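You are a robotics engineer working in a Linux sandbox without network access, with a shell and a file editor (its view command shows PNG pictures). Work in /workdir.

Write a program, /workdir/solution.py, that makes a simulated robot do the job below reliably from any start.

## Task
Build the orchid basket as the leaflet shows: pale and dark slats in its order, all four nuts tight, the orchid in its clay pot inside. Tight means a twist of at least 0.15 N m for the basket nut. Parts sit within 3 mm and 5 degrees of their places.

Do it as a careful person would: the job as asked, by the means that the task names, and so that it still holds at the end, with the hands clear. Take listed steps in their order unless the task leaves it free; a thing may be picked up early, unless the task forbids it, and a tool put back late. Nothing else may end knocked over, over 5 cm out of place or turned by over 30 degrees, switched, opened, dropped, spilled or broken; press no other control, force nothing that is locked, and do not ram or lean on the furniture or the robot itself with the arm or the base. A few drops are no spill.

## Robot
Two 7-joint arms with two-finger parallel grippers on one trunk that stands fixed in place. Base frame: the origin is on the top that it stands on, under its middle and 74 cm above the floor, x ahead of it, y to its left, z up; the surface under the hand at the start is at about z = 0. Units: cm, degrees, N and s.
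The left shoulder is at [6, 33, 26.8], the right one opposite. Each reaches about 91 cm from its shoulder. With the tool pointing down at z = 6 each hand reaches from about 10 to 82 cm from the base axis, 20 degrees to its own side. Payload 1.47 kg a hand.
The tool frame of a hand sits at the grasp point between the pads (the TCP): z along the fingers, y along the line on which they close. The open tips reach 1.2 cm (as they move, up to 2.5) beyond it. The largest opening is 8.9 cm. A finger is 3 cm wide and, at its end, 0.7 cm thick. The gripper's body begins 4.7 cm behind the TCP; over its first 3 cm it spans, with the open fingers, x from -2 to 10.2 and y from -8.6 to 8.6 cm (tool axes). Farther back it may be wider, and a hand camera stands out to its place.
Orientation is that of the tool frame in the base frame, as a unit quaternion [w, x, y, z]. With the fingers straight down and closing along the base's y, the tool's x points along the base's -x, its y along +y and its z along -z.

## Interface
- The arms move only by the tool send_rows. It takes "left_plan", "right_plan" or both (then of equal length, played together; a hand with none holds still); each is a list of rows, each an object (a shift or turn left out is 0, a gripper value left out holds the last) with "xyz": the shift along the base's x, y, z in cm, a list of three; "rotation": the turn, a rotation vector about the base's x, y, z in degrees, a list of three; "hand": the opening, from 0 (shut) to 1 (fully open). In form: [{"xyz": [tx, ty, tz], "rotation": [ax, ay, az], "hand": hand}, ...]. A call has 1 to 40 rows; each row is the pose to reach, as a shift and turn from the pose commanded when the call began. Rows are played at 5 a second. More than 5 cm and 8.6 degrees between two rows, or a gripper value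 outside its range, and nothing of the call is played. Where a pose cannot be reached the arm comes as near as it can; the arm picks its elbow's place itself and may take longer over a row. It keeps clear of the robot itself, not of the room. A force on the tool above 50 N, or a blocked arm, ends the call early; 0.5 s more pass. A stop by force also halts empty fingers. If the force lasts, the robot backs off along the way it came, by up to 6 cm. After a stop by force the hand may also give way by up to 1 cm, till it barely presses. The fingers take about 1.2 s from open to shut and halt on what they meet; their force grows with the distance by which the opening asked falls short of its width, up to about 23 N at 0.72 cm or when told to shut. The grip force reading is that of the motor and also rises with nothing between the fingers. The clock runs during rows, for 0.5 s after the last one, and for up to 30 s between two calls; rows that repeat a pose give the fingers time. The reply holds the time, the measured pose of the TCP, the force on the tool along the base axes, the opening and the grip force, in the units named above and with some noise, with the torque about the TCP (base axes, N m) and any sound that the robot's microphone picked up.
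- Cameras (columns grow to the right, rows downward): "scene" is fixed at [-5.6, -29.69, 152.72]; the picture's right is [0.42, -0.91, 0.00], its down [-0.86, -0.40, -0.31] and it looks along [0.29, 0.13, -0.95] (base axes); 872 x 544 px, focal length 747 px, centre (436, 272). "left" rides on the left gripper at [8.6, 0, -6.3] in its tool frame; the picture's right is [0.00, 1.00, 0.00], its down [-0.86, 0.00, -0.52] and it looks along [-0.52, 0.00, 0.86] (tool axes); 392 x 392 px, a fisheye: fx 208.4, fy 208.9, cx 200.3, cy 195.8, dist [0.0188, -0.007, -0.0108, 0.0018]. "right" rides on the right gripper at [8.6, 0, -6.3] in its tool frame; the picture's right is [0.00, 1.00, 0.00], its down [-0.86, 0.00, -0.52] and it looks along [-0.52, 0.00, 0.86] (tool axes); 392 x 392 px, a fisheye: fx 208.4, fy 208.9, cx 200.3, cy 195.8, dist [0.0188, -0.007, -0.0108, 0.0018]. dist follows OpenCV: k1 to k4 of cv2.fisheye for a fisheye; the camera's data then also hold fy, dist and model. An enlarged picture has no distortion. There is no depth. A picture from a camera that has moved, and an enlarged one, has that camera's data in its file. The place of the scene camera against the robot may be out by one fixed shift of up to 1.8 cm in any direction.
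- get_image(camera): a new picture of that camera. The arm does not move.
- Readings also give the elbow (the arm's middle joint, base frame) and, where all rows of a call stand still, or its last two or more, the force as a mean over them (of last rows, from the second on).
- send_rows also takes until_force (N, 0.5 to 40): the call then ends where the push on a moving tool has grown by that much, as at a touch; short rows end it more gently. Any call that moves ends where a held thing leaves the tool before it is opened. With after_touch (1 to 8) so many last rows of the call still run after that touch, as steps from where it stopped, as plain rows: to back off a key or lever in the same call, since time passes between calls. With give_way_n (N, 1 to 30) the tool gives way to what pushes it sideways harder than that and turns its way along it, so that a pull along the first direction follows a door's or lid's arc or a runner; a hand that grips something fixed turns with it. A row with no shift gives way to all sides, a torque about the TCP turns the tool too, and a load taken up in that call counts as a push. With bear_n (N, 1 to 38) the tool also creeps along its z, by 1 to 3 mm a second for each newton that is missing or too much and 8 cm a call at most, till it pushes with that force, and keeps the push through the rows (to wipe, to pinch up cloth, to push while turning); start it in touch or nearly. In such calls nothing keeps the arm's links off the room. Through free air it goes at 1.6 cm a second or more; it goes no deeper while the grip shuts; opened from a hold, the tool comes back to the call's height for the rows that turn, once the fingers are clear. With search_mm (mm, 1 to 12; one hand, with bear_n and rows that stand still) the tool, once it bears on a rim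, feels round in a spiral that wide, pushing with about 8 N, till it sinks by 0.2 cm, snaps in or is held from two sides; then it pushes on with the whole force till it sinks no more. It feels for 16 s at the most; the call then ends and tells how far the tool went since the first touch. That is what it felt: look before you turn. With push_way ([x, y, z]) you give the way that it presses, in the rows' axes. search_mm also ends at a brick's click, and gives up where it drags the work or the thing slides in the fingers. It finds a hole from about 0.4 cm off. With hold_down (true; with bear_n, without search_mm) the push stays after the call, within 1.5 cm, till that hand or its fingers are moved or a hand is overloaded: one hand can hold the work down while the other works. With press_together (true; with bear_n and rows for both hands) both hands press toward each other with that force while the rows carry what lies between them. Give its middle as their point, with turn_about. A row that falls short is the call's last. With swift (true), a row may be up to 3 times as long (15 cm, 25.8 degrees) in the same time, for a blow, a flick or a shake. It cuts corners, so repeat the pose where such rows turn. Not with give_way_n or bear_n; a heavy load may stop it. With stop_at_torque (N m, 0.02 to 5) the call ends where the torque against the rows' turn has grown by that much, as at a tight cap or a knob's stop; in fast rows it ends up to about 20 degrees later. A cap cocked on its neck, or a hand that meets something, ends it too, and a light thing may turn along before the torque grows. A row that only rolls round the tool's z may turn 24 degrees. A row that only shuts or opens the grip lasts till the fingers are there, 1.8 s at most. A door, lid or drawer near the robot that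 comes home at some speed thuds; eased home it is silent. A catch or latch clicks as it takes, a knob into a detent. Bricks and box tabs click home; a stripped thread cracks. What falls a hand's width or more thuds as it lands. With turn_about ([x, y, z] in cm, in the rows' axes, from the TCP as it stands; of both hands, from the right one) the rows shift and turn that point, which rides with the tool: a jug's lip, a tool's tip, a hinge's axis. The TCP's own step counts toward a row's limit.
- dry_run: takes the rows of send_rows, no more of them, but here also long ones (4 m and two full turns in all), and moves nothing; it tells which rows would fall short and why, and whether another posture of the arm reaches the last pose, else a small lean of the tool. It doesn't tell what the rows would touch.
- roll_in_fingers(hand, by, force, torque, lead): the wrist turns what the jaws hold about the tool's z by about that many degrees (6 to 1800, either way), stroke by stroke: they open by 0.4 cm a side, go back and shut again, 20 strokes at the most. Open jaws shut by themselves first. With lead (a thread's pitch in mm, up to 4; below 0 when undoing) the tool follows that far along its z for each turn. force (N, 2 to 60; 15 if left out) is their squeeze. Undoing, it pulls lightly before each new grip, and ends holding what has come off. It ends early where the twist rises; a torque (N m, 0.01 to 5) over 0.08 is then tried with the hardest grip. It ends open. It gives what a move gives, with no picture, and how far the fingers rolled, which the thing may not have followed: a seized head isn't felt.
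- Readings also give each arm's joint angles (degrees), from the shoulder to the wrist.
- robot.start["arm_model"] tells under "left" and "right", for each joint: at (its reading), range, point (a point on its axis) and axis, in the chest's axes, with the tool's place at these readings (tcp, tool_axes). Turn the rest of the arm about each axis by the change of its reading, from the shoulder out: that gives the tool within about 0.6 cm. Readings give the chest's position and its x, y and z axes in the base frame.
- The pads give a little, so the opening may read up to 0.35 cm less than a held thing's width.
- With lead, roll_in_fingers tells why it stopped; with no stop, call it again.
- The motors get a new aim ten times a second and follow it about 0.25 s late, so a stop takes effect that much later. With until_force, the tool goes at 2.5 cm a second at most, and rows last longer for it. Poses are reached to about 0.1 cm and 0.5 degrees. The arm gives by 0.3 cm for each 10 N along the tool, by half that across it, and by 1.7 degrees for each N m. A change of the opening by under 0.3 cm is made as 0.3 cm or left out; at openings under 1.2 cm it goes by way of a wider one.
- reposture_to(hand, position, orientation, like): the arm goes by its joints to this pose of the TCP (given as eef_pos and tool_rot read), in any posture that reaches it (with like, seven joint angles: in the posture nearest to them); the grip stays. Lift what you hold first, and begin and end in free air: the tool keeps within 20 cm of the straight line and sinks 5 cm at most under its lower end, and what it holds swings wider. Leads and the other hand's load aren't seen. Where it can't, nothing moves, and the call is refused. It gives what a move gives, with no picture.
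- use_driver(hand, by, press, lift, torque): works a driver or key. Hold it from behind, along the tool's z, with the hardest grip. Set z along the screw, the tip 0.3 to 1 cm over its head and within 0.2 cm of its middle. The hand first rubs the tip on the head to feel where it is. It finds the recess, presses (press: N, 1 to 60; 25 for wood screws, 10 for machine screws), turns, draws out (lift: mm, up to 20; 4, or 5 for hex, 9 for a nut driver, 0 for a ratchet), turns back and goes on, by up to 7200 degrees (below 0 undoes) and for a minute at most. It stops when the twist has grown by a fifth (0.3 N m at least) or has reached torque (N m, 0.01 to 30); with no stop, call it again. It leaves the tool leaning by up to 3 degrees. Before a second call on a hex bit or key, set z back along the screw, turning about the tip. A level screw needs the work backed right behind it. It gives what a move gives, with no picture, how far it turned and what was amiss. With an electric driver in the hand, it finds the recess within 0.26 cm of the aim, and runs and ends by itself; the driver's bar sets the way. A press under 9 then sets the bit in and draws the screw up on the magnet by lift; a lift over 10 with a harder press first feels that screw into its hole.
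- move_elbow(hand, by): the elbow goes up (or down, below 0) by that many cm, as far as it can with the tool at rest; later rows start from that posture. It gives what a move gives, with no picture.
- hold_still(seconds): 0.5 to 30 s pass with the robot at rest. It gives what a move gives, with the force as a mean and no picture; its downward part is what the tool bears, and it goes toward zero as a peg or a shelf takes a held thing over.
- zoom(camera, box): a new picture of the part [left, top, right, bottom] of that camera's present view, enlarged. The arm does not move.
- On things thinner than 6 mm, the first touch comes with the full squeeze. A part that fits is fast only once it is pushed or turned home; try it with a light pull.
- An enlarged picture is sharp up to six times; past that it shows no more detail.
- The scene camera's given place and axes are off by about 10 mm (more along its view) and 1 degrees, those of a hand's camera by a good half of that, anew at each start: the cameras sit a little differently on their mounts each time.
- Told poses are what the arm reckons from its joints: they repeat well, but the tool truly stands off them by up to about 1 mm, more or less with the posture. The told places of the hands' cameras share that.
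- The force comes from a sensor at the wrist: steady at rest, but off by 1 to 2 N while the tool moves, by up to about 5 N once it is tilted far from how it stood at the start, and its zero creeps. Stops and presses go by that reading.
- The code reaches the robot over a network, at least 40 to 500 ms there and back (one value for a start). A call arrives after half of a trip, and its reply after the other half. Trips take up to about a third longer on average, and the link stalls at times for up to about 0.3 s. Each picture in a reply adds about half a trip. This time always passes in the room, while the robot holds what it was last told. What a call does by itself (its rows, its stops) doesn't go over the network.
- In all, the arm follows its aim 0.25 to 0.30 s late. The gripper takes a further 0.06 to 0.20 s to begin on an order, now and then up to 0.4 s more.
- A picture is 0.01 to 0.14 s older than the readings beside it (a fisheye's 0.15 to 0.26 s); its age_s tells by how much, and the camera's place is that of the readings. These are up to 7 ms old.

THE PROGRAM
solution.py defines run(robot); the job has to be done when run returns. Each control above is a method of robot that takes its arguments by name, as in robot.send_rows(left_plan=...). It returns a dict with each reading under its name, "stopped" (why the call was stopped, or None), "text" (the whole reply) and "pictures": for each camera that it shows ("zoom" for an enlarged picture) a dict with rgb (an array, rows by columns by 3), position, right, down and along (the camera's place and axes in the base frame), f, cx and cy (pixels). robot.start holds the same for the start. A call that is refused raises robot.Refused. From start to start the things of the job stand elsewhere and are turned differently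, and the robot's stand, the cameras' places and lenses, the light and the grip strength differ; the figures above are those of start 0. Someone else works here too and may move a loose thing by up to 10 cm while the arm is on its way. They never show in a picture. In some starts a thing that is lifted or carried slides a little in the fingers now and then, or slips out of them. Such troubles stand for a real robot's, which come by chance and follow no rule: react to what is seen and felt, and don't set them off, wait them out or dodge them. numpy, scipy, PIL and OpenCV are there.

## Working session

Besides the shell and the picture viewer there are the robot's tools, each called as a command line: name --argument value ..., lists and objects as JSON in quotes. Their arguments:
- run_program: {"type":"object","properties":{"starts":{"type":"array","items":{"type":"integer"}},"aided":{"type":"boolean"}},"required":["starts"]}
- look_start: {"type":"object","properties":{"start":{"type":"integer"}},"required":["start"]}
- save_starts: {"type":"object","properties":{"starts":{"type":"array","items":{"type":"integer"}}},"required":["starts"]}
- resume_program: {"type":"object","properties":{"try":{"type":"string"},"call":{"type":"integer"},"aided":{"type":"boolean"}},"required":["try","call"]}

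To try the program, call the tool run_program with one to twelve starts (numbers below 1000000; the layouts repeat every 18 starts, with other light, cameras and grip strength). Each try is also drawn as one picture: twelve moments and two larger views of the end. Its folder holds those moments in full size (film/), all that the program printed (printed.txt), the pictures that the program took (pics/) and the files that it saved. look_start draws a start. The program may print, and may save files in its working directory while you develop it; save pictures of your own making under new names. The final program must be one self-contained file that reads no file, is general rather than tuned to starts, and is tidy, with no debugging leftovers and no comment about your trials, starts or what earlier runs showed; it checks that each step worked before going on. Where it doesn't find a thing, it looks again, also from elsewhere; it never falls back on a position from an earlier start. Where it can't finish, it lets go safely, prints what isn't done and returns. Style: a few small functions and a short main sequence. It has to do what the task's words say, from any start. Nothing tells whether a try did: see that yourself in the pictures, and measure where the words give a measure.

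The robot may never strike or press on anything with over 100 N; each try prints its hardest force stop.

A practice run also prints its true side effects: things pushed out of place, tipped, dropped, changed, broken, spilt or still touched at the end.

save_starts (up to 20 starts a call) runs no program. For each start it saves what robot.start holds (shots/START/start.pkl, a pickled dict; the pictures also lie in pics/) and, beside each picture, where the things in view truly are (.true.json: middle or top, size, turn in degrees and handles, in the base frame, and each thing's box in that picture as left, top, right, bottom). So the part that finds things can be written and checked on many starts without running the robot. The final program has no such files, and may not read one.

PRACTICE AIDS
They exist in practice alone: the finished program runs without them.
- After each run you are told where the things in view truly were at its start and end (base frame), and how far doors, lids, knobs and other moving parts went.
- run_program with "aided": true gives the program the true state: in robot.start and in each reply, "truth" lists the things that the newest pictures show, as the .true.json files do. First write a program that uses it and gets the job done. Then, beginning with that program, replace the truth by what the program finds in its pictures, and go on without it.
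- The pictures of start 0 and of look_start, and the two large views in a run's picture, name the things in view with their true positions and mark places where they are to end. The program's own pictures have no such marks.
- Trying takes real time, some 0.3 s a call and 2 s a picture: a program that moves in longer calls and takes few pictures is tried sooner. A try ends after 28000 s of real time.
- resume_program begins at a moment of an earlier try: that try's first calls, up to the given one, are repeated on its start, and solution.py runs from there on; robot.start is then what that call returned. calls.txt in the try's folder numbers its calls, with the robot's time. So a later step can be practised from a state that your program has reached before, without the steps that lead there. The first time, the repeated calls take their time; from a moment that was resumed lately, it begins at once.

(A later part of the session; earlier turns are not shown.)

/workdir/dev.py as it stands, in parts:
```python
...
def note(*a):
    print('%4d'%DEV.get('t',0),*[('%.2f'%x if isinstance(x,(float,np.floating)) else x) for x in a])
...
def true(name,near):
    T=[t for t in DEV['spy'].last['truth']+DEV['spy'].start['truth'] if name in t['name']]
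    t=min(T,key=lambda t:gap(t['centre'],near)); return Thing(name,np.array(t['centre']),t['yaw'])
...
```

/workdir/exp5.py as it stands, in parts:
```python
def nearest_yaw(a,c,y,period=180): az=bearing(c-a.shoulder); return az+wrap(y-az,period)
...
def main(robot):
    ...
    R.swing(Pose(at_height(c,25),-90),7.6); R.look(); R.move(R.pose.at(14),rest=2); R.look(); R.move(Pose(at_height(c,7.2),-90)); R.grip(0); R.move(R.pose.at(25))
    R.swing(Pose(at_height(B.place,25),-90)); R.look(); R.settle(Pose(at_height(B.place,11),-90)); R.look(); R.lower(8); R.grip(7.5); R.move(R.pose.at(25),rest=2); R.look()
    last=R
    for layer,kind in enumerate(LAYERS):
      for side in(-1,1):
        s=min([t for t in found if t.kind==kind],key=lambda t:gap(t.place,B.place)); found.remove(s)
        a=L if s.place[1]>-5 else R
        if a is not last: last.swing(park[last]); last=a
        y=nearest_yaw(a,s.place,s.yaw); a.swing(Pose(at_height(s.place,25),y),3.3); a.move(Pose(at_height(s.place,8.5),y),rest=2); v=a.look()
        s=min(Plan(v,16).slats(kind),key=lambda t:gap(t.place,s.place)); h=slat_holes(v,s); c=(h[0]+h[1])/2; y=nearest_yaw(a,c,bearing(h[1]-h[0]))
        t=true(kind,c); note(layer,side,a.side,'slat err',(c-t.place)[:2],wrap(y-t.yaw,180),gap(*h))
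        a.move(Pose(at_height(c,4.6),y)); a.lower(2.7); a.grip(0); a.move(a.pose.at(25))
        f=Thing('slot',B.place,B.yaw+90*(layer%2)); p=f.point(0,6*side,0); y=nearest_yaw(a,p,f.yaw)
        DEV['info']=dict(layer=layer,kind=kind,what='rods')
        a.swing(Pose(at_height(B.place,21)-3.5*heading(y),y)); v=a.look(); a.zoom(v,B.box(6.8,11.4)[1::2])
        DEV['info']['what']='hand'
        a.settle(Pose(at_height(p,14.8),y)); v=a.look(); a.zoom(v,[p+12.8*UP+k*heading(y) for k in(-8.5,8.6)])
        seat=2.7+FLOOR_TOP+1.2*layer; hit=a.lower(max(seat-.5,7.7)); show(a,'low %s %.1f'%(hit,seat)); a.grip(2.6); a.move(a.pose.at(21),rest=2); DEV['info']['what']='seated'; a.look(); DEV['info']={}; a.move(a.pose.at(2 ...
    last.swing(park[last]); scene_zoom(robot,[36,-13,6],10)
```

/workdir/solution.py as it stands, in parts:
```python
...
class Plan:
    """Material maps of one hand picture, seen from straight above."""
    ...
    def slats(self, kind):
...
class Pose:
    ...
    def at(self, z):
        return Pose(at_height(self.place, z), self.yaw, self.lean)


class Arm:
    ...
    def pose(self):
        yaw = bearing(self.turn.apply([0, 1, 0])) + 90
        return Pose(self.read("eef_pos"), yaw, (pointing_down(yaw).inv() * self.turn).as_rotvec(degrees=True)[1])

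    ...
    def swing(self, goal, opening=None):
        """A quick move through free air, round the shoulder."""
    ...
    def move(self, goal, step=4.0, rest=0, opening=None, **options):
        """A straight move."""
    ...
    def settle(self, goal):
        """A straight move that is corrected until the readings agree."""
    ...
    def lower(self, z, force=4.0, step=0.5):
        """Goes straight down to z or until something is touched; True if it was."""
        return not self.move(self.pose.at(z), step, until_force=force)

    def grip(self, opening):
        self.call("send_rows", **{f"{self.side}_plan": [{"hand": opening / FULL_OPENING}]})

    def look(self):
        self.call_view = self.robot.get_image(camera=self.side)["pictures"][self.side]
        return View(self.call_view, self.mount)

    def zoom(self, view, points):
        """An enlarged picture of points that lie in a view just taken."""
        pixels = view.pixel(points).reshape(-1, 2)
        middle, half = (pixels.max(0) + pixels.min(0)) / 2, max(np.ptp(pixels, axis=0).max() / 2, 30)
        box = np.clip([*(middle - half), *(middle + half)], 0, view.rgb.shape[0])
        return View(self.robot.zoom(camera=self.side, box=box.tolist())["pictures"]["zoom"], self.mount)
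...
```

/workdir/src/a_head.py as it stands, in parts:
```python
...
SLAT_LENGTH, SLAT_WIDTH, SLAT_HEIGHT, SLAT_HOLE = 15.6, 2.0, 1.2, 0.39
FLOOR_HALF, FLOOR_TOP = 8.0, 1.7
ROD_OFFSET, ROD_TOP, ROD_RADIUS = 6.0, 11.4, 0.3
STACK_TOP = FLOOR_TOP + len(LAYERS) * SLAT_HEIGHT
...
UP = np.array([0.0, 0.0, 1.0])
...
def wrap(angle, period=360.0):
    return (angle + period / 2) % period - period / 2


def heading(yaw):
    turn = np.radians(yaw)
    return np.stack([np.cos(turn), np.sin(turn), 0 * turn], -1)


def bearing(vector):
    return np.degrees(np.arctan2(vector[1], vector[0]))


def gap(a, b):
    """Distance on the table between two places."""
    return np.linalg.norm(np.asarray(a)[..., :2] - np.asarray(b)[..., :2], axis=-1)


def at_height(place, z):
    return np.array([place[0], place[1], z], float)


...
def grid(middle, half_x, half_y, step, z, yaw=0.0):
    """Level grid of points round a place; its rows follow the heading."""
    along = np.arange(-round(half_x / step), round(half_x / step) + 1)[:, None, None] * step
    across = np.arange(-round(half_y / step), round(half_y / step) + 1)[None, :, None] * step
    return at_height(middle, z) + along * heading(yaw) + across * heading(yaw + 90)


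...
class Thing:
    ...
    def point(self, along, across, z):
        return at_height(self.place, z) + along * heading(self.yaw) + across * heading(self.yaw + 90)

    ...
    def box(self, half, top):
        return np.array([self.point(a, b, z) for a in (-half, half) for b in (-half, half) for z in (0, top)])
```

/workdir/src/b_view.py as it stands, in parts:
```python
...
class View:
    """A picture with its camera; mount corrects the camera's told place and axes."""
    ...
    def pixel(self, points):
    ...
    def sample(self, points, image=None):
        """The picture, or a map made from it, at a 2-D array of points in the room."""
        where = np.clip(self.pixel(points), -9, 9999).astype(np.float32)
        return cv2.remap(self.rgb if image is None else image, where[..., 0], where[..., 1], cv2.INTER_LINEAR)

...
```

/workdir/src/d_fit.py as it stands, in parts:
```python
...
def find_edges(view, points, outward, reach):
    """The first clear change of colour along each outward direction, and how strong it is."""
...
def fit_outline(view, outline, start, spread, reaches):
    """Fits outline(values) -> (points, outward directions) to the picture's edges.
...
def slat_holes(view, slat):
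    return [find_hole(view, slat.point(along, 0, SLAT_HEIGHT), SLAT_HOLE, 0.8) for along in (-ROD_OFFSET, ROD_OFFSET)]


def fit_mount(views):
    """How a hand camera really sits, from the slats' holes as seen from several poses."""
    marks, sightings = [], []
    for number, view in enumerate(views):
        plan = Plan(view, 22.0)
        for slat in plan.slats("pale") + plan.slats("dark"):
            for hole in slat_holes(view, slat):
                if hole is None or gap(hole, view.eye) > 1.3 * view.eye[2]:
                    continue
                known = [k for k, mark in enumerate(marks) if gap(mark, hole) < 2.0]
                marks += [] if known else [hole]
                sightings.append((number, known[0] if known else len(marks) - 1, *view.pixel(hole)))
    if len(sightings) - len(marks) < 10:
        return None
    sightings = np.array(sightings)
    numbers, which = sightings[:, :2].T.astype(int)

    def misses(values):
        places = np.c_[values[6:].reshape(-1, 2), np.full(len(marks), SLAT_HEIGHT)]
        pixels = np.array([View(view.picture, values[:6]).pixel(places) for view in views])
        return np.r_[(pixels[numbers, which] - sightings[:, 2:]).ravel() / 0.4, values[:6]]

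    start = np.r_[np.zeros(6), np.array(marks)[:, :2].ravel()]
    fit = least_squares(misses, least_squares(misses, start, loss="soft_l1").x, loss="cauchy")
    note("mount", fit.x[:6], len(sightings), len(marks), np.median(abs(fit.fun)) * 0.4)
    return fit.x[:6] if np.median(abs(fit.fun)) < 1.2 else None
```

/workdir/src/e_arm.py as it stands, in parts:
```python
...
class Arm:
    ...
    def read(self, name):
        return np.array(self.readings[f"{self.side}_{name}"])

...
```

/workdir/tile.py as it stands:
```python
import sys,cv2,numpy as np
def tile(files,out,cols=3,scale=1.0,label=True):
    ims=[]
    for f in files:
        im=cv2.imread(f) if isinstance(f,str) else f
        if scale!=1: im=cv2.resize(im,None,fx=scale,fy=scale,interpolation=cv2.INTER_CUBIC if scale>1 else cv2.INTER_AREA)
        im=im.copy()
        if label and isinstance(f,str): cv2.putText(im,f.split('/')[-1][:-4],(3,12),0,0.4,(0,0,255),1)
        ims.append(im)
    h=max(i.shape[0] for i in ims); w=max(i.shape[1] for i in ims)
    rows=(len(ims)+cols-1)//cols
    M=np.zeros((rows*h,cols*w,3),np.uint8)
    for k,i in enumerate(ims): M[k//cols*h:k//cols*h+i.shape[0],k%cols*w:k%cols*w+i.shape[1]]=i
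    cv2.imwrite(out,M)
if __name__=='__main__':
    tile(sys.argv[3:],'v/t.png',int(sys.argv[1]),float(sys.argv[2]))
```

View /workdir/v/t.png

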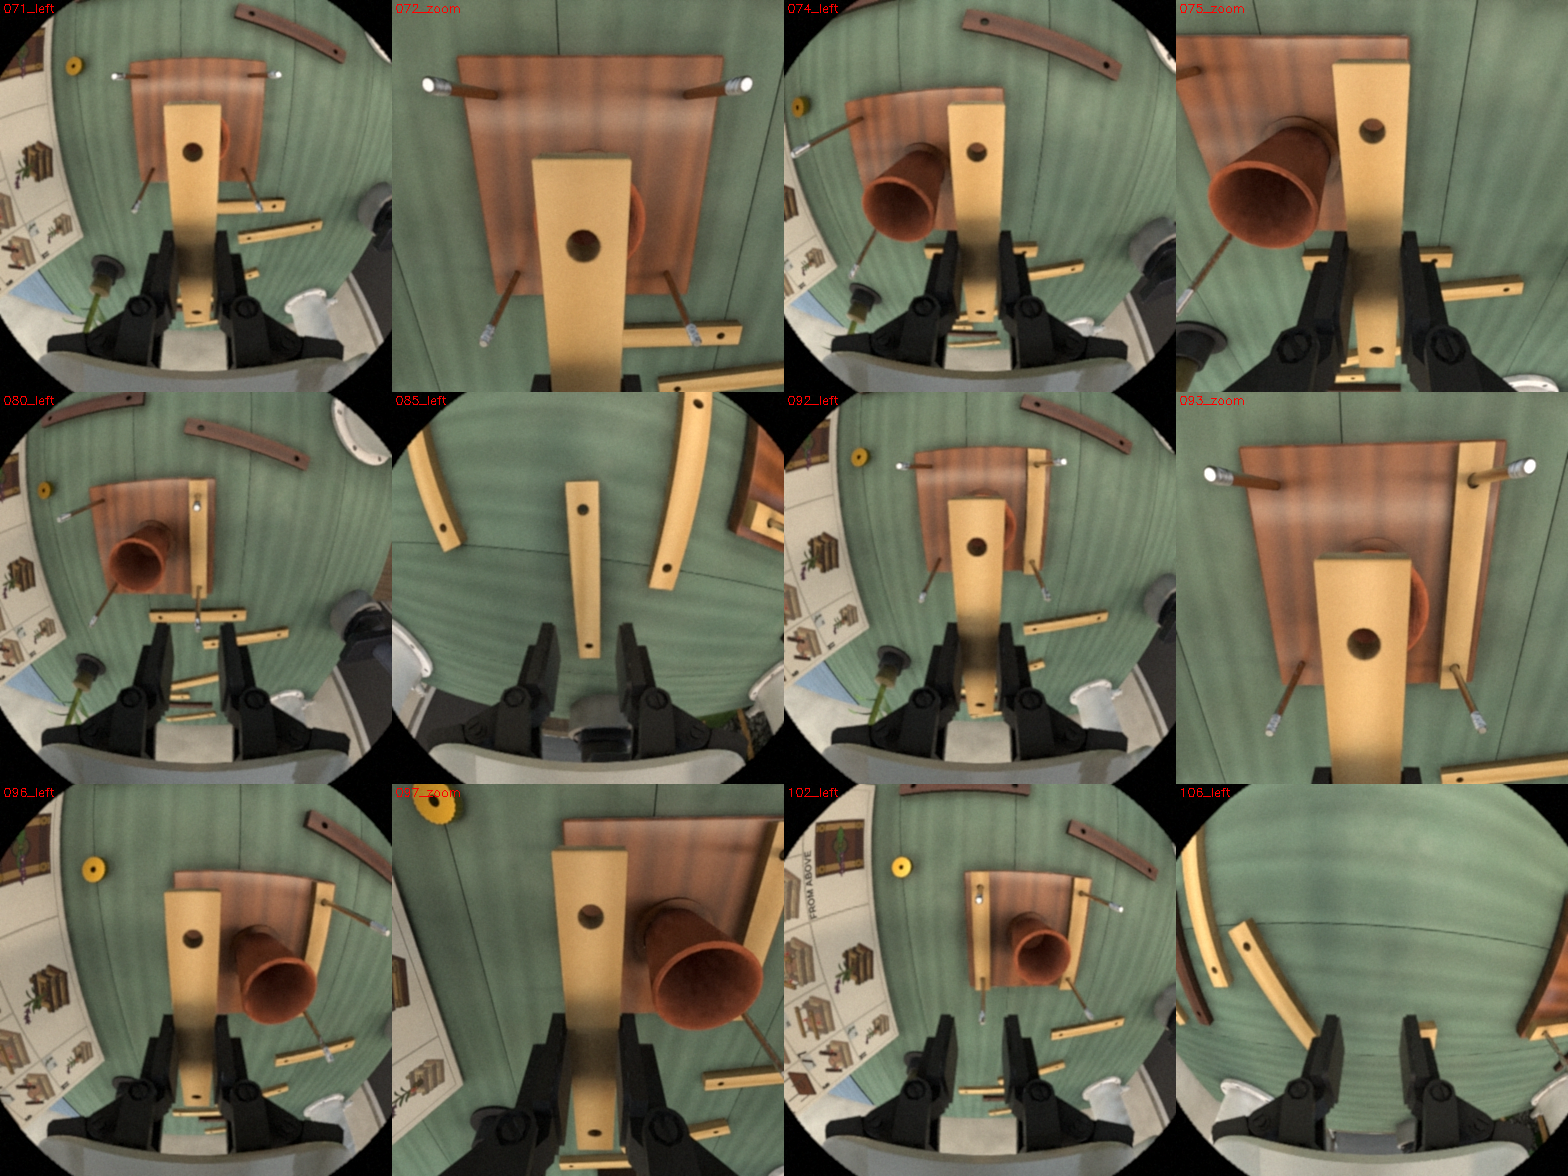

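```bash
cd /workdir
cat > ld.py <<'E'
import glob,pickle,cv2,numpy as np
def lib():
    g={}; exec(''.join(open(f).read() for f in sorted(glob.glob('src/*.py'))),g); g['note']=print; return g
def load(run):
    run=glob.glob('runs/%s*'%run)[0]
    L=pickle.load(open(run+'/log.pkl','rb'))
    F=[f for f in sorted(glob.glob(run+'/pics/*.png'),key=lambda f:int(f.split('/')[-1].split('_')[0])) if '/000_' not in f]
    k=0
    for l in L:
        import json
        while k<len(F):
            f=F[k]; k+=1
            j=f[:-3]+'json'
            try: J=json.load(open(j))
            except Exception: continue
            if np.allclose(J['position'],l['position'],atol=.03) and abs(J['f']-l['f'])<.5: break
        l['file']=f; l['rgb']=cv2.imread(f)[...,::-1]
    return L
np.set_printoptions(precision=2, suppress=True, linewidth=170)
E
cat runs/009_start5/pics/072_zoom.json; python3 -c "
from ld import *
L=load('009')
for k,l in enumerate(L): print(k,l['file'],l['dev'].get('what'),[ (t['centre'],t['yaw']) for t in l['truth'] if 'floor' in t['name']])
from tile import tile
im=L[19]['rgb'][...,::-1]; im2=L[25]['rgb'][...,::-1]
tile([im[60:120,15:95],im[60:120,300:380],im[300:360,60:140],im[300:360,265:345],im2[55:115,15:95],im2[55:115,295:375],im2[300:360,60:140],im2[300:360,265:345]],'v/t.png',4,4.5)
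"
```

```text
{"position": [36.04, -18.16, 27.39], "right": [-1.0, 0.0021, 0.0022], "down": [0.003, 0.8567, 0.5159], "along": [-0.0008, 0.5159, -0.8567], "f": 339.2, "cx": 203.2, "cy": 317.4, "age_s": 0.184}0 runs/009_start5/pics/007_left.png None [([36.0, -13.0, 5.7], -90.0)]
1 runs/009_start5/pics/010_left.png None [([36.0, -13.0, 5.7], -90.0)]
2 runs/009_start5/pics/012_left.png None [([36.0, -13.0, 5.7], -90.0)]
3 runs/009_start5/pics/014_left.png None [([36.0, -13.0, 5.7], -90.0)]
4 runs/009_start5/pics/017_left.png None [([36.0, -13.0, 5.7], -90.0)]
5 runs/009_start5/pics/021_left.png None [([36.0, -13.0, 5.7], -90.0)]
6 runs/009_start5/pics/024_right.png None [([36.0, -13.0, 5.7], -90.0)]
7 runs/009_start5/pics/026_right.png None [([36.0, -13.0, 5.7], -90.0)]
8 runs/009_start5/pics/029_right.png None [([36.0, -13.0, 5.7], -90.0)]
9 runs/009_start5/pics/031_right.png None [([36.0, -13.0, 5.7], -90.0)]
10 runs/009_start5/pics/033_right.png None [([36.0, -13.0, 5.7], -90.0)]
11 runs/009_start5/pics/038_right.png None [([36.0, -13.0, 5.7], -90.0)]
12 runs/009_start5/pics/041_right.png None [([36.0, -13.0, 5.7], -90.0)]
13 runs/009_start5/pics/043_right.png None [([36.0, -13.0, 5.7], -90.0)]
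14 runs/009_start5/pics/049_right.png None [([36.0, -13.0, 5.7], -90.0)]
15 runs/009_start5/pics/053_right.png None [([36.0, -13.0, 5.7], -90.0)]
16 runs/009_start5/pics/058_right.png None [([36.0, -13.0, 5.7], -90.0)]
17 runs/009_start5/pics/063_left.png None [([36.0, -13.0, 5.7], -90.0)]
18 runs/009_start5/pics/071_left.png rods [([36.0, -13.0, 5.7], -90.0)]
19 runs/009_start5/pics/072_zoom.png rods [([36.0, -13.0, 5.7], -90.0)]
20 runs/009_start5/pics/074_left.png hand [([36.0, -13.0, 5.7], -90.0)]
21 runs/009_start5/pics/075_zoom.png hand [([36.0, -13.0, 5.7], -90.0)]
22 runs/009_start5/pics/080_left.png seated [([36.0, -13.0, 5.7], -90.0)]
23 runs/009_start5/pics/085_left.png None [([36.0, -13.0, 5.7], -90.0)]
24 runs/009_start5/pics/092_left.png rods [([36.0, -13.2, 5.7], -89.0)]
25 runs/009_start5/pics/093_zoom.png rods [([36.0, -13.2, 5.7], -89.0)]
26 runs/009_start5/pics/096_left.png hand [([36.0, -13.2, 5.7], -89.0)]
27 runs/009_start5/pics/097_zoom.png hand [([36.0, -13.2, 5.7], -89.0)]
28 runs/009_start5/pics/102_left.png seated [([36.0, -13.1, 5.7], -89.0)]
29 runs/009_start5/pics/106_left.png None [([36.0, -13.1, 5.7], -89.0)]
```

View /workdir/v/t.png

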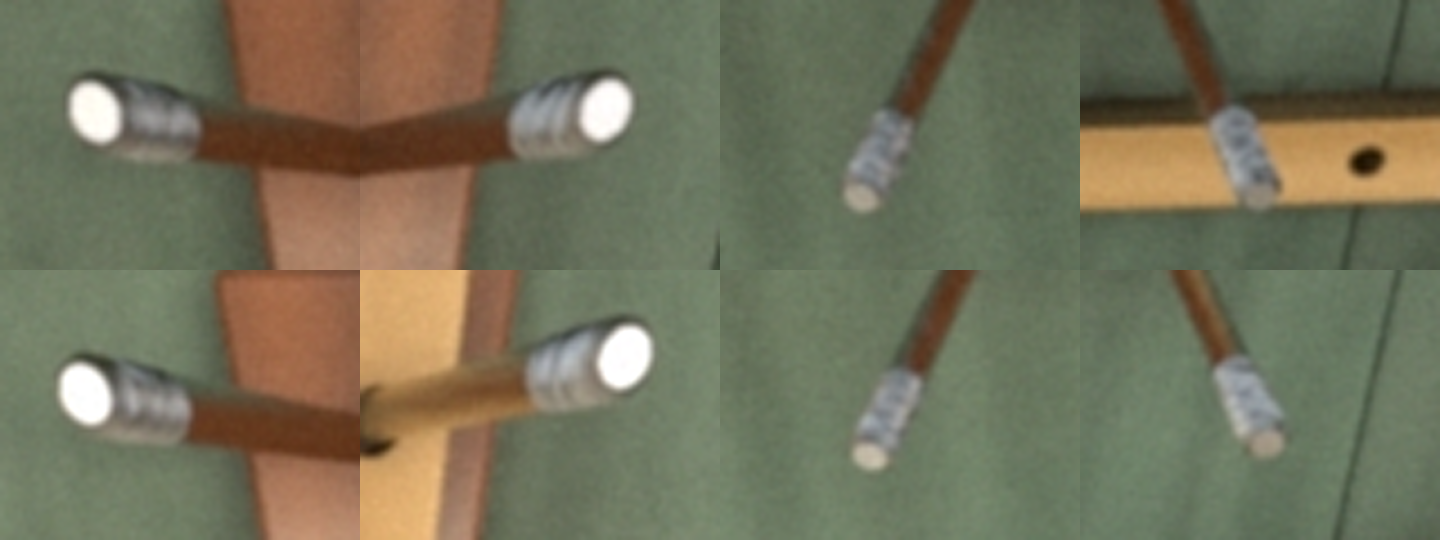

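```bash
cd /workdir && python3 - <<'E'
s=open('src/d_fit.py').read()
s=s.replace('''def fit_mount(views):''','''def fit_rods(view, basket, corners):
    """The basket's place from the outlines of its bare rod tips, and the share of them that was seen."""
    sides = np.linspace(STACK_TOP + 0.15, ROD_TOP - 0.2, 6)
    turns = np.r_[[-90] * 6, -50, -25, 0, 25, 50, [90] * 6]
    heights = np.r_[sides, [ROD_TOP - 0.07] * 5, sides][:, None] * UP

    def outline(values):
        rods = [Thing("floor", values[:2], values[2]).point(*corner, 0) for corner in corners]
        spokes = np.array([heading(bearing(rod - view.eye) + turns) for rod in rods])
        return (np.array(rods)[:, None] + ROD_RADIUS * spokes + heights).reshape(-1, 3), -spokes.reshape(-1, 3)

    values, share = fit_outline(view, outline, [*basket.place[:2], basket.yaw], [1, 1, 2], (0.3, 0.2, 0.2))
    return Thing("floor", at_height(values, 0), values[2]), share


def fit_held_slat(view, slat):
    """The middle of a held slat's top, its turn and its pitch, and the share of its outline that was seen."""
    spokes = heading(np.arange(0.0, 360, 30))
    along = np.linspace(2.5, 7.4, 8)[:, None] * [1, 0, 0]
    across = np.array([0.0, 1.0, 0.0])
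    points = np.r_[[ROD_OFFSET, 0, 0] + SLAT_HOLE * spokes, [-ROD_OFFSET, 0, 0] + SLAT_HOLE * spokes,
                   along + across * SLAT_WIDTH / 2, along - across * SLAT_WIDTH / 2]
    outward = np.r_[-spokes, -spokes, [across] * 8, [-across] * 8]

    def outline(values):
        turn = Rotation.from_euler("ZY", values[3:], degrees=True)
        return values[:3] + turn.apply(points), turn.apply(outward)

    return fit_outline(view, outline, [*slat.place, slat.yaw, 0], [1, 1, 0.5, 3, 4], (0.35, 0.25, 0.2))


def fit_mount(views):''')
open('src/d_fit.py','w').write(s)
E
cat > t1.py <<'E'
from ld import *
globals().update(lib())
from tile import tile
L=load('009'); ims=[]
def draw(v,P,s=2):
    im=cv2.resize(v.rgb[...,::-1].astype(np.uint8),None,fx=s,fy=s,interpolation=cv2.INTER_CUBIC)
    for q in v.pixel(P).reshape(-1,2): cv2.circle(im,tuple(np.round((q+.5)*s-.5).astype(int).tolist()),1,(0,0,255),-1)
    return im
C=[(a,b) for a in(-6,6) for b in(-6,6)]
for k in (18,19,24,25,22,28):
    l=L[k]; v=View(l,l['mount'])
    for d in((0,0,0),(.12,-.1,.7)):
        t=[t for t in l['truth'] if 'floor' in t['name']][0]
        B=Thing('f',np.array(t['centre'])+[d[0],d[1],0],t['yaw']+d[2])
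        b,sh=fit_rods(v,B,C); print(k,b.place,'%.2f %.2f'%(b.yaw,sh),t['centre'],t['yaw'])
    print('   single',[ (fit_rods(v,b,[c])[0].point(*c,0)-b.point(*c,0))[:2] for c in C])
for k in (18,20,21,24,26,27):
    l=L[k]; v=View(l,l['mount']); R=Rotation.from_quat(np.roll(l['quat'],-1)); y=bearing(R.apply([1,0,0])); p=np.array(l['pos'])
    for d in((0,0,0),(.2,0,.2)):
        val,sh=fit_held_slat(v,Thing('s',p-1.5*UP+d[0]*heading(y)+d[2]*UP,y)); print(k,R.inv().apply(val[:3]-p),val[3]-y,val[4],sh)
E
python3 t1.py
```

```text
18 [ 36.04 -12.98   0.  ] -89.95 0.50 [36.0, -13.0, 5.7] -90.0
18 [ 36.09 -12.99   0.  ] -89.82 0.56 [36.0, -13.0, 5.7] -90.0
   single [array([ 0.01, -0.02]), array([-0.01, -0.05]), array([0.06, 0.  ]), array([-0.08,  0.03])]
19 [ 36.05 -13.01   0.  ] -89.79 0.66 [36.0, -13.0, 5.7] -90.0
19 [ 36.05 -13.01   0.  ] -89.79 0.68 [36.0, -13.0, 5.7] -90.0
   single [array([ 0.02, -0.03]), array([-0.03, -0.03]), array([0.07, 0.02]), array([-0.09,  0.02])]
24 [ 36.05 -13.21   0.  ] -88.97 0.53 [36.0, -13.2, 5.7] -89.0
24 [ 36.09 -13.17   0.  ] -88.70 0.57 [36.0, -13.2, 5.7] -89.0
   single [array([ 0.04, -0.06]), array([-0.03, -0.18]), array([ 0.01, -0.01]), array([-0.16, -0.06])]
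25 [ 36.03 -13.21   0.  ] -88.93 0.56 [36.0, -13.2, 5.7] -89.0
25 [ 36.03 -13.21   0.  ] -88.93 0.56 [36.0, -13.2, 5.7] -89.0
   single [array([ 0.02, -0.05]), array([ 0.03, -0.08]), array([0.07, 0.05]), array([-0.09,  0.02])]
22 [ 36.05 -13.06   0.  ] -89.72 0.49 [36.0, -13.0, 5.7] -90.0
22 [ 36.06 -13.05   0.  ] -89.75 0.43 [36.0, -13.0, 5.7] -90.0
   single [array([-0.06,  0.05]), array([-0.03, -0.04]), array([-0.01, -0.06]), array([-0.05,  0.13])]
28 [ 36.1  -13.12   0.  ] -88.88 0.50 [36.0, -13.1, 5.7] -89.0
28 [ 36.13 -13.12   0.  ] -88.63 0.44 [36.0, -13.1, 5.7] -89.0
   single [array([-0.12,  0.14]), array([ 0.01, -0.05]), array([-0.03,  0.03]), array([-0.12, -0.19])]
18 [ 0.04 -0.03  1.47] 0.12813319609550433 0.2574246947650338 0.95
18 [ 0.04 -0.04  1.48] 0.10048421243469363 0.22675697924861773 0.975
20 [ 0.02 -0.05  1.52] 0.012209941832196591 0.5325741283637022 0.875
20 [ 0.03 -0.04  1.54] 0.08169395011007907 0.37253432037267614 0.85
21 [ 0.   -0.04  1.52] 0.0846504565090953 0.49557138414353813 0.925
21 [ 0.   -0.04  1.51] 0.07393663384478089 0.5579036215347727 0.95
24 [-0.08 -0.02  1.53] 0.14229304131488618 0.5968975857163211 0.875
24 [-0.07 -0.03  1.53] 0.02978554796715116 0.5321730126489107 0.875
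26 [-0.06  0.02  1.6 ] 0.050640619061269376 0.21367809767574397 0.925
26 [-0.06  0.03  1.6 ] 0.1370896223384932 0.15432082280605516 0.9
27 [-0.09  0.02  1.6 ] 0.11692611666668995 0.2567499415180109 0.925
27 [-0.09  0.02  1.59] 0.12033693420278269 0.26448531497405187 0.95
```

```bash
cd /workdir && cat > t2.py <<'E'
from ld import *
globals().update(lib())
from tile import tile
L=load('009'); ims=[]
C=[(a,b) for a in(-6,6) for b in(-6,6)]
for k,B in ((19,Thing('f',np.array([36.05,-13.0,0]),-89.8)),(25,Thing('f',np.array([36.03,-13.21,0]),-88.93))):
    l=L[k]; v=View(l,l['mount'])
    for c in C:
        r=B.point(*c,0); a=bearing(r-v.eye)
        P=grid(r,.8,.8,.01,11.4,a); im=v.sample(P)[...,::-1].astype(np.uint8); im=cv2.resize(im,None,fx=2,fy=2)
        cv2.circle(im,(161,161),60,(0,0,255),1); cv2.circle(im,(161,161),46,(255,0,0),1); ims.append(im)
        lat=heading(a+90); zs=np.linspace(10.25,11.2,6)[:,None]*UP
        for s in(-1,1):
            e,st=find_edges(v,r+zs+s*.3*lat,np.tile(-s*lat,(6,1)),.25); print(k,c,s,(e-r)@lat,st.round(0))
tile(ims,'v/t.png',4,1)
E
python3 t2.py
```

```text
19 (-6, -6) -1 [-0.31 -0.3  -0.3  -0.22 -0.27 -0.28] [5. 4. 5. 5. 4. 6.]
19 (-6, -6) 1 [0.31 0.31 0.31 0.28 0.29 0.3 ] [ 5.  5.  6.  7.  9. 12.]
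19 (-6, 6) -1 [-0.26 -0.3  -0.3  -0.31 -0.3  -0.27] [ 6.  7.  7. 11.  6.  4.]
19 (-6, 6) 1 [0.2  0.18 0.31 0.21 0.22 0.15] [7. 4. 3. 5. 5. 5.]
19 (6, -6) -1 [-0.29 -0.29 -0.3  -0.31 -0.14 -0.18] [ 9.  9.  7.  7. 25. 33.]
19 (6, -6) 1 [0.24 0.19 0.24 0.32 0.17 0.21] [12. 13. 10.  8. 30. 39.]
19 (6, 6) -1 [-0.31 -0.32 -0.32 -0.31 -0.18 -0.21] [ 7.  6.  7. 11. 34. 42.]
19 (6, 6) 1 [0.31 0.31 0.31 0.09 0.14 0.18] [ 7.  8.  8. 11. 30. 37.]
25 (-6, -6) -1 [-0.29 -0.3  -0.29 -0.3  -0.29 -0.25] [ 9. 10. 10. 10.  9.  2.]
25 (-6, -6) 1 [0.26 0.26 0.28 0.31 0.33 0.15] [7. 9. 8. 8. 4. 8.]
25 (-6, 6) -1 [-0.28 -0.29 -0.29 -0.3  -0.31 -0.18] [ 7.  5.  8. 10.  6.  4.]
25 (-6, 6) 1 [0.22 0.21 0.2  0.21 0.22 0.17] [11.  9. 10.  6.  6.  8.]
25 (6, -6) -1 [-0.32 -0.31 -0.31 -0.1  -0.16 -0.21] [ 9. 10. 10. 16. 32. 38.]
25 (6, -6) 1 [0.22 0.23 0.22 0.31 0.17 0.21] [19. 17. 11. 10. 34. 42.]
25 (6, 6) -1 [-0.32 -0.32 -0.29 -0.29 -0.17 -0.2 ] [ 7.  4.  9. 16. 37. 46.]
25 (6, 6) 1 [0.31 0.31 0.32 0.09 0.16 0.2 ] [ 7.  8.  8. 14. 31. 37.]
```

View /workdir/v/t.png

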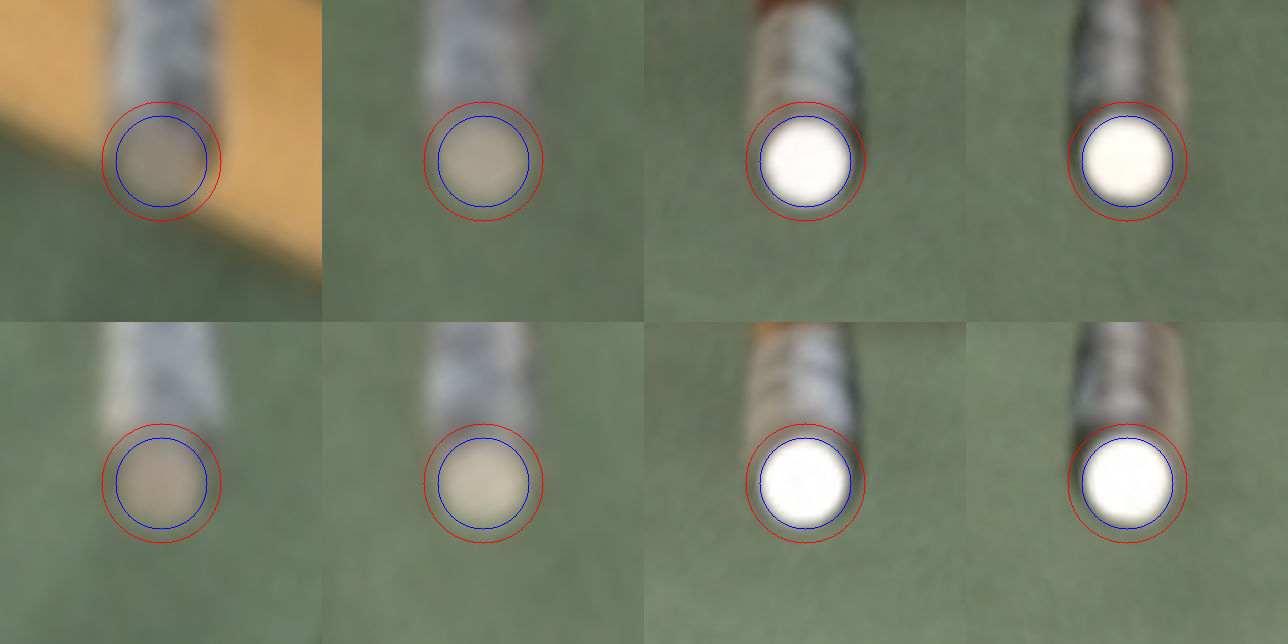

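```bash
cd /workdir && python3 - <<'E'
s=open('src/d_fit.py').read()
a=s.index('    sides = np.linspace(STACK_TOP'); b=s.index('    values, share = fit_outline(view, outline, [*basket')
s=s[:a]+'''    flank = np.linspace(STACK_TOP + 0.1, ROD_TOP - 0.7, 4)
    turns = np.r_[np.arange(0, 360, 30), [-90] * 4, [90] * 4]
    radii = np.r_[[ROD_FACE] * 12, [ROD_RADIUS] * 8][:, None]
    heights = np.r_[[ROD_TOP] * 12, flank, flank][:, None] * UP

    def outline(values):
        rods = np.array([Thing("floor", values[:2], values[2]).point(*corner, 0) for corner in corners])
        spokes = np.array([heading(bearing(rod - view.eye) + turns) for rod in rods])
        ways = np.where(radii == ROD_FACE, spokes, -spokes)
        return (rods[:, None] + radii * spokes + heights).reshape(-1, 3), ways.reshape(-1, 3)

'''+s[b:]
s=s.replace("[1, 1, 2], (0.3, 0.2, 0.2))","[1, 1, 2], (0.3, 0.2, 0.15))")
open('src/d_fit.py','w').write(s)
s=open('src/a_head.py').read()
s=s.replace("ROD_OFFSET, ROD_TOP, ROD_RADIUS = 6.0, 11.4, 0.3","ROD_OFFSET, ROD_TOP, ROD_RADIUS, ROD_FACE = 6.0, 11.4, 0.3, 0.22\nCORNERS = [(a, b) for a in (-ROD_OFFSET, ROD_OFFSET) for b in (-ROD_OFFSET, ROD_OFFSET)]")
open('src/a_head.py','w').write(s)
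s=open('exp5.py').read()
a=s.index("        y=nearest_yaw(a,s.place,s.yaw); a.swing"); b=s.index("    last.swing(park[last]); scene_zoom")
s=s[:a]+'''        y=nearest_yaw(a,s.place,s.yaw); a.swing(Pose(at_height(s.place,25),y),3.3); P=Plan(a.look(),24); P.hidden=[B.box(8.5,11.4)]
        s2=min([t for t in P.slats(kind) if all(gap(t.place,o.place)>2 for o in found)],key=lambda t:gap(t.place,s.place))
        if gap(s.place,s2.place)>1: note('MOVED',s.place,s2.place)
        s=s2; y=nearest_yaw(a,s.place,s.yaw); a.swing(Pose(at_height(s.place,25),y)); a.move(Pose(at_height(s.place,10.5),y),rest=2); v=a.look()
        h=slat_holes(v,s); c=(h[0]+h[1])/2; y=nearest_yaw(a,c,bearing(h[1]-h[0]))
        t=true(kind,c); note(layer,side,a.side,'slat err',(c-t.place)[:2],wrap(y-t.yaw,180),gap(*h))
        a.move(Pose(at_height(c,4.6),y)); a.lower(2.7); a.grip(0); a.move(a.pose.at(25))
        f=Thing('slot',B.place,B.yaw+90*(layer%2)); p=f.point(0,6*side,0); y=nearest_yaw(a,p,f.yaw)
        DEV['info']=dict(layer=layer,kind=kind,what='rods')
        a.swing(Pose(at_height(B.place,21)-3.5*heading(y),y)); v=a.look(); z=a.zoom(v,B.box(6.8,11.4)[1::2])
        t=true('floor',(0,0)); B,sh=fit_rods(z,t,CORNERS); note('  rods',B.place[:2],B.yaw,sh,'true',t.place[:2],t.yaw)
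        f=Thing('slot',B.place,B.yaw+90*(layer%2)); p=f.point(0,6*side,0); y=nearest_yaw(a,p,f.yaw)
        DEV['info']['what']='hand'
        a.settle(Pose(at_height(p,14.8),y)); v=a.look(); val,sh=fit_held_slat(v,Thing('s',a.pose.place-1.5*UP,y)); note('  held',val[:3]-at_height(p,13.3),val[3]-y,val[4],sh)
        if gap(val,p)>.06: a.settle(Pose(at_height(a.pose.place+p-val[:3],14.3),y))
        seat=2.7+FLOOR_TOP+1.2*layer; hit=a.lower(max(seat-.5,7.7)); note('  low',hit,seat,a.pose.place[2]); a.grip(2.6); a.move(a.pose.at(21),rest=2); DEV['info']['what']='seated'; a.look(); DEV['info']={}; a.move(a.pose.at(25))
'''+s[b:]
open('exp5.py','w').write(s)
E
python3 t1.py | head -18; cat src/[a-e]_*.py dev.py exp5.py > solution.py
```

```text
18 [ 36.09 -13.01   0.  ] -89.80 0.78 [36.0, -13.0, 5.7] -90.0
18 [ 36.08 -13.01   0.  ] -89.79 0.74 [36.0, -13.0, 5.7] -90.0
   single [array([ 0.02, -0.06]), array([-0.1 , -0.08]), array([ 0.  , -0.01]), array([-0.01,  0.01])]
19 [ 36.04 -13.01   0.  ] -89.79 0.90 [36.0, -13.0, 5.7] -90.0
19 [ 36.04 -13.01   0.  ] -89.79 0.91 [36.0, -13.0, 5.7] -90.0
   single [array([ 0.02, -0.03]), array([0.  , 0.01]), array([-0., -0.]), array([-0.01,  0.  ])]
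24 [ 36.03 -13.22   0.  ] -88.98 0.59 [36.0, -13.2, 5.7] -89.0
24 [ 36.07 -13.2    0.  ] -88.89 0.56 [36.0, -13.2, 5.7] -89.0
   single [array([ 0.08, -0.13]), array([-0.09, -0.11]), array([-0.02, -0.03]), array([-0.07, -0.  ])]
25 [ 36.03 -13.2    0.  ] -88.96 0.94 [36.0, -13.2, 5.7] -89.0
25 [ 36.02 -13.2    0.  ] -88.95 0.94 [36.0, -13.2, 5.7] -89.0
   single [array([ 0.  , -0.01]), array([-0.01, -0.02]), array([0.01, 0.  ]), array([-0.01, -0.  ])]
22 [ 36.07 -13.04   0.  ] -89.73 0.55 [36.0, -13.0, 5.7] -90.0
22 [ 36.06 -13.05   0.  ] -89.76 0.54 [36.0, -13.0, 5.7] -90.0
   single [array([-0.03, -0.05]), array([-0.05, -0.07]), array([-0.  ,  0.06]), array([-0.08,  0.05])]
28 [ 36.11 -13.12   0.  ] -88.93 0.69 [36.0, -13.1, 5.7] -89.0
28 [ 36.11 -13.12   0.  ] -88.94 0.68 [36.0, -13.1, 5.7] -89.0
   single [array([ 0.04, -0.06]), array([0.01, 0.02]), array([-0.02,  0.07]), array([0.01, 0.01])]
```

run_program --starts '[5]' --aided true

```text
start 5: the program ran to its end; ended at 500 s after 352 calls; force stops 2, the hardest at 193 N; side effects: none; picture: runs/010_start5/film.png
truly, at the start (base frame, cm): basket floor middle [36.0, -13.0, 5.7], turned -90.0 degrees; clay pot middle [48.9, 4.6, 3.8], turned -85.0 degrees; orchid middle [55.4, 17.7, 10.5], turned -75.0 degrees; pale basket slat middle [30.2, -0.3, 0.6], turned 2.0 degrees; pale basket slat middle [21.5, 5.1, 0.6], turned 9.0 degrees; pale basket slat middle [33.6, 11.6, 0.6], turned 4.0 degrees; pale basket slat middle [31.0, 19.1, 0.6], turned 23.0 degrees; dark basket slat middle [23.9, -25.8, 0.6], turned -13.0 degrees; dark basket slat middle [44.2, -32.4, 0.6], turned -4.0 degrees; dark basket slat middle [55.7, -53.9, 0.6], turned 84.0 degrees; dark basket slat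 middle [27.4, -42.3, 0.6], turned -1.0 degrees; pale basket slat middle [32.7, 39.6, 0.6], turned 21.0 degrees; pale basket slat middle [40.2, 26.4, 0.6], turned 5.0 degrees; pale basket slat middle [33.2, -51.7, 0.6], turned 2.0 degrees; pale basket slat middle [34.6, -62.5, 0.6], turned 2.0 degrees; dark basket slat middle [33.2, -47.6, 0.6], turned 1.0 degrees
truly, at the end (base frame, cm): basket floor middle [36.0, -13.0, 5.7], turned -90.0 degrees; clay pot middle [36.0, -13.1, 5.5], turned -84.0 degrees; orchid middle [55.4, 17.7, 10.5], turned -75.0 degrees; pale basket slat middle [30.2, -0.3, 0.6], turned 2.0 degrees; pale basket slat middle [42.0, -13.0, 2.3], turned -90.0 degrees; pale basket slat middle [36.1, -19.0, 3.0], turned 0.0 degrees; pale basket slat middle [36.0, -7.1, 3.0], turned 1.0 degrees; dark basket slat middle [30.0, -13.0, 3.6], turned 90.0 degrees; dark basket slat middle [42.0, -12.9, 4.8], turned 90.0 degrees; dark basket slat middle [42.0, -13.1, 9.6], turned -89.0 degrees; dark basket slat middle [36.0, -19.0, 5.4], turned 1.0 degrees; pale basket slat middle [36.0, -7.1, 7.8], turned 0.0 degrees; pale basket slat middle [42.0, -12.9, 7.2], turned -90.0 degrees; pale basket slat middle [30.0, -13.1, 6.1], turned 90.0 degrees; pale basket slat middle [36.0, -19.0, 7.8], turned 0.0 degrees; dark basket slat middle [36.0, -7.1, 5.4], turned 0.0 degrees
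   held [0.04 0.02 0.  ] 0.12 -0.03 0.88
 134   low False 4.40 7.71
 145 1 -1 left slat err [ 0.11 -0.01] 0.24 12.03
 154   rods [ 36.05 -13.02] -89.71 0.79 true [ 36. -13.] -90.00
 158   held [-0.02  0.07 -0.16] 0.37 0.44 0.95
 164   low False 5.60 7.64
 175 1 1 left slat err [0.09 0.03] 0.19 12.02
 184   rods [ 36.05 -13.05] -89.74 0.82 true [ 36. -13.] -90.00
 187   held [ 0.02  0.01 -0.11] -0.18 0.36 0.97
 191   low False 5.60 7.75
 205 2 -1 right slat err [-0.06  0.1 ] 0.07 11.98
 215   rods [ 35.95 -13.  ] -89.72 0.95 true [ 36. -13.] -90.00
 217   held [-0.1   0.01 -0.17] -0.21 0.47 0.85
 226   low False 6.80 7.77
 237 2 1 right slat err [0.01 0.02] 0.38 11.96
 245   rods [ 35.96 -13.  ] -89.68 0.94 true [ 36. -13.] -90.00
 251   held [-0.01  0.07 -0.13] -0.03 1.23 0.88
 256   low False 6.80 7.70
 257 STOP 175 send_rows stopped in row 1 (right hand): the force on the tool passed its limit at 50 N (the readings are from after the stop); the commanded pose is now the measured one
 267 3 -1 right slat err [-0.08  0.1 ] -0.14 12.06
 276   rods [ 35.88 -13.02] -89.71 0.90 true [ 36. -13.] -90.00
 278   held [-0.01 -0.    0.02] -0.18 0.73 0.88
 283   low True 8.00 8.02
 294 3 1 right slat err [-0.06  0.06] 0.01 12.03
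 302   rods [ 35.91 -12.99] -89.69 0.91 true [ 36. -13.] -90.00
 306   held [ 0.04 -0.01 -0.01] 0.16 0.04 0.82
 310   low True 8.00 7.99
 322 4 -1 right slat err [-0.05  0.01] 0.53 12.02
 331   rods [ 35.98 -12.99] -89.69 0.89 true [ 36. -13.] -90.00
 333   held [-0.03  0.11  0.04] 0.12 0.42 0.95
 338   low False 9.20 8.67
 351 4 1 left slat err [0.1  0.05] 0.25 12.02
 360   rods [ 36.09 -13.02] -89.70 0.89 true [ 36. -13.] -90.00
 366   held [-0.02 -0.03 -0.08] 0.16 -0.01 0.85
 369   low True 9.20 9.40
 384 5 -1 right slat err [-0.07  0.11] -0.33 11.96
 393   rods [ 35.9 -13. ] -89.65 0.90 true [ 36. -13.] -90.00
 395   held [-0.06  0.02  0.  ] 0.02 0.99 0.88
 401   low True 10.40 10.44
 413 5 1 left slat err [0.1  0.07] -0.40 12.03
 423   rods [ 36.09 -13.06] -89.69 0.84 true [ 36. -13.] -90.00
 425   held [-0.03  0.02 -0.15] 0.33 0.16 0.82
 428   low True 10.40 10.71
 439 6 -1 left slat err [-1.64 38.52] 0.16 12.02
 449   rods [ 36.1  -13.04] -89.52 0.89 true [ 36. -13.] -90.00
 452   held [ 0.06  0.06 -0.04] 0.16 -0.05 0.90
 457   low False 11.60 11.03
 472 6 1 right slat err [-0.05  0.09] -0.09 12.04
 482   rods [ 35.96 -13.  ] -89.49 0.88 true [ 36. -13.] -90.00
 488   held [-0.1   0.08 -0.11] 0.19 4.02 0.72
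 493   low True 11.60 12.31
```

```bash
cd /workdir && head -16 runs/010_start5/printed.txt | cut -c1-220; sed -n 168,180p runs/010_start5/calls.txt; python3 -c "
from ld import *
from tile import tile
L=load('010')
S=[l['file'] for l in L if l['dev'].get('what')=='seated']
tile([L[k]['file'] for k in (17,18,19,21)]+S,'v/t.png',6,.7)
"
```

```text
  21 mount [ 0.25 -0.35  0.37 -0.59  0.12 -0.19] 28 10 0.08
  46 mount [-0.3   0.21 -0.11 -0.28 -0.22 -0.31] 30 12 0.05
  56 [('pale', array([32.64, 39.59])), ('pale', array([33.64, 11.59])), ('pale', array([30.89, 19.09])), ('pale', array([21.39,  4.84])), ('pale', array([40.14, 26.59])), ('pale', array([30.14, -0.41])), ('dark', array([
  88 0 -1 left slat err [ 0.09 -0.03] 0.02 12.05
  89 STOP 52 send_rows stopped in row 2 (left hand): the force on the tool passed its limit at 193 N (the readings are from after the stop); the commanded pose is now the measured one
  96   rods [ 36.06 -13.01] -89.87 0.85 true [ 36. -13.] -90.00
 102   held [-0.08  0.28 -0.93] -0.21 8.63 0.45
 107   low False 4.40 7.65
 118 0 1 left slat err [ 0.03 -0.03] 0.26 12.03
 127   rods [ 36.05 -13.01] -89.84 0.86 true [ 36. -13.] -90.00
 130   held [0.04 0.02 0.  ] 0.12 -0.03 0.88
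 134   low False 4.40 7.71
 145 1 -1 left slat err [ 0.11 -0.01] 0.24 12.03
 154   rods [ 36.05 -13.02] -89.71 0.79 true [ 36. -13.] -90.00
 158   held [-0.02  0.07 -0.16] 0.37 0.44 0.95
 164   low False 5.60 7.64
168 247.8 s send_rows
169 249.1 s send_rows
170 250.4 s send_rows
171 251.6 s send_rows
172 251.8 s get_image
173 253.1 s send_rows
174 256.6 s send_rows
175 257.6 s send_rows
176 259.5 s send_rows
177 259.6 s get_image
178 260.8 s send_rows
179 263.5 s send_rows
180 263.6 s get_image
```

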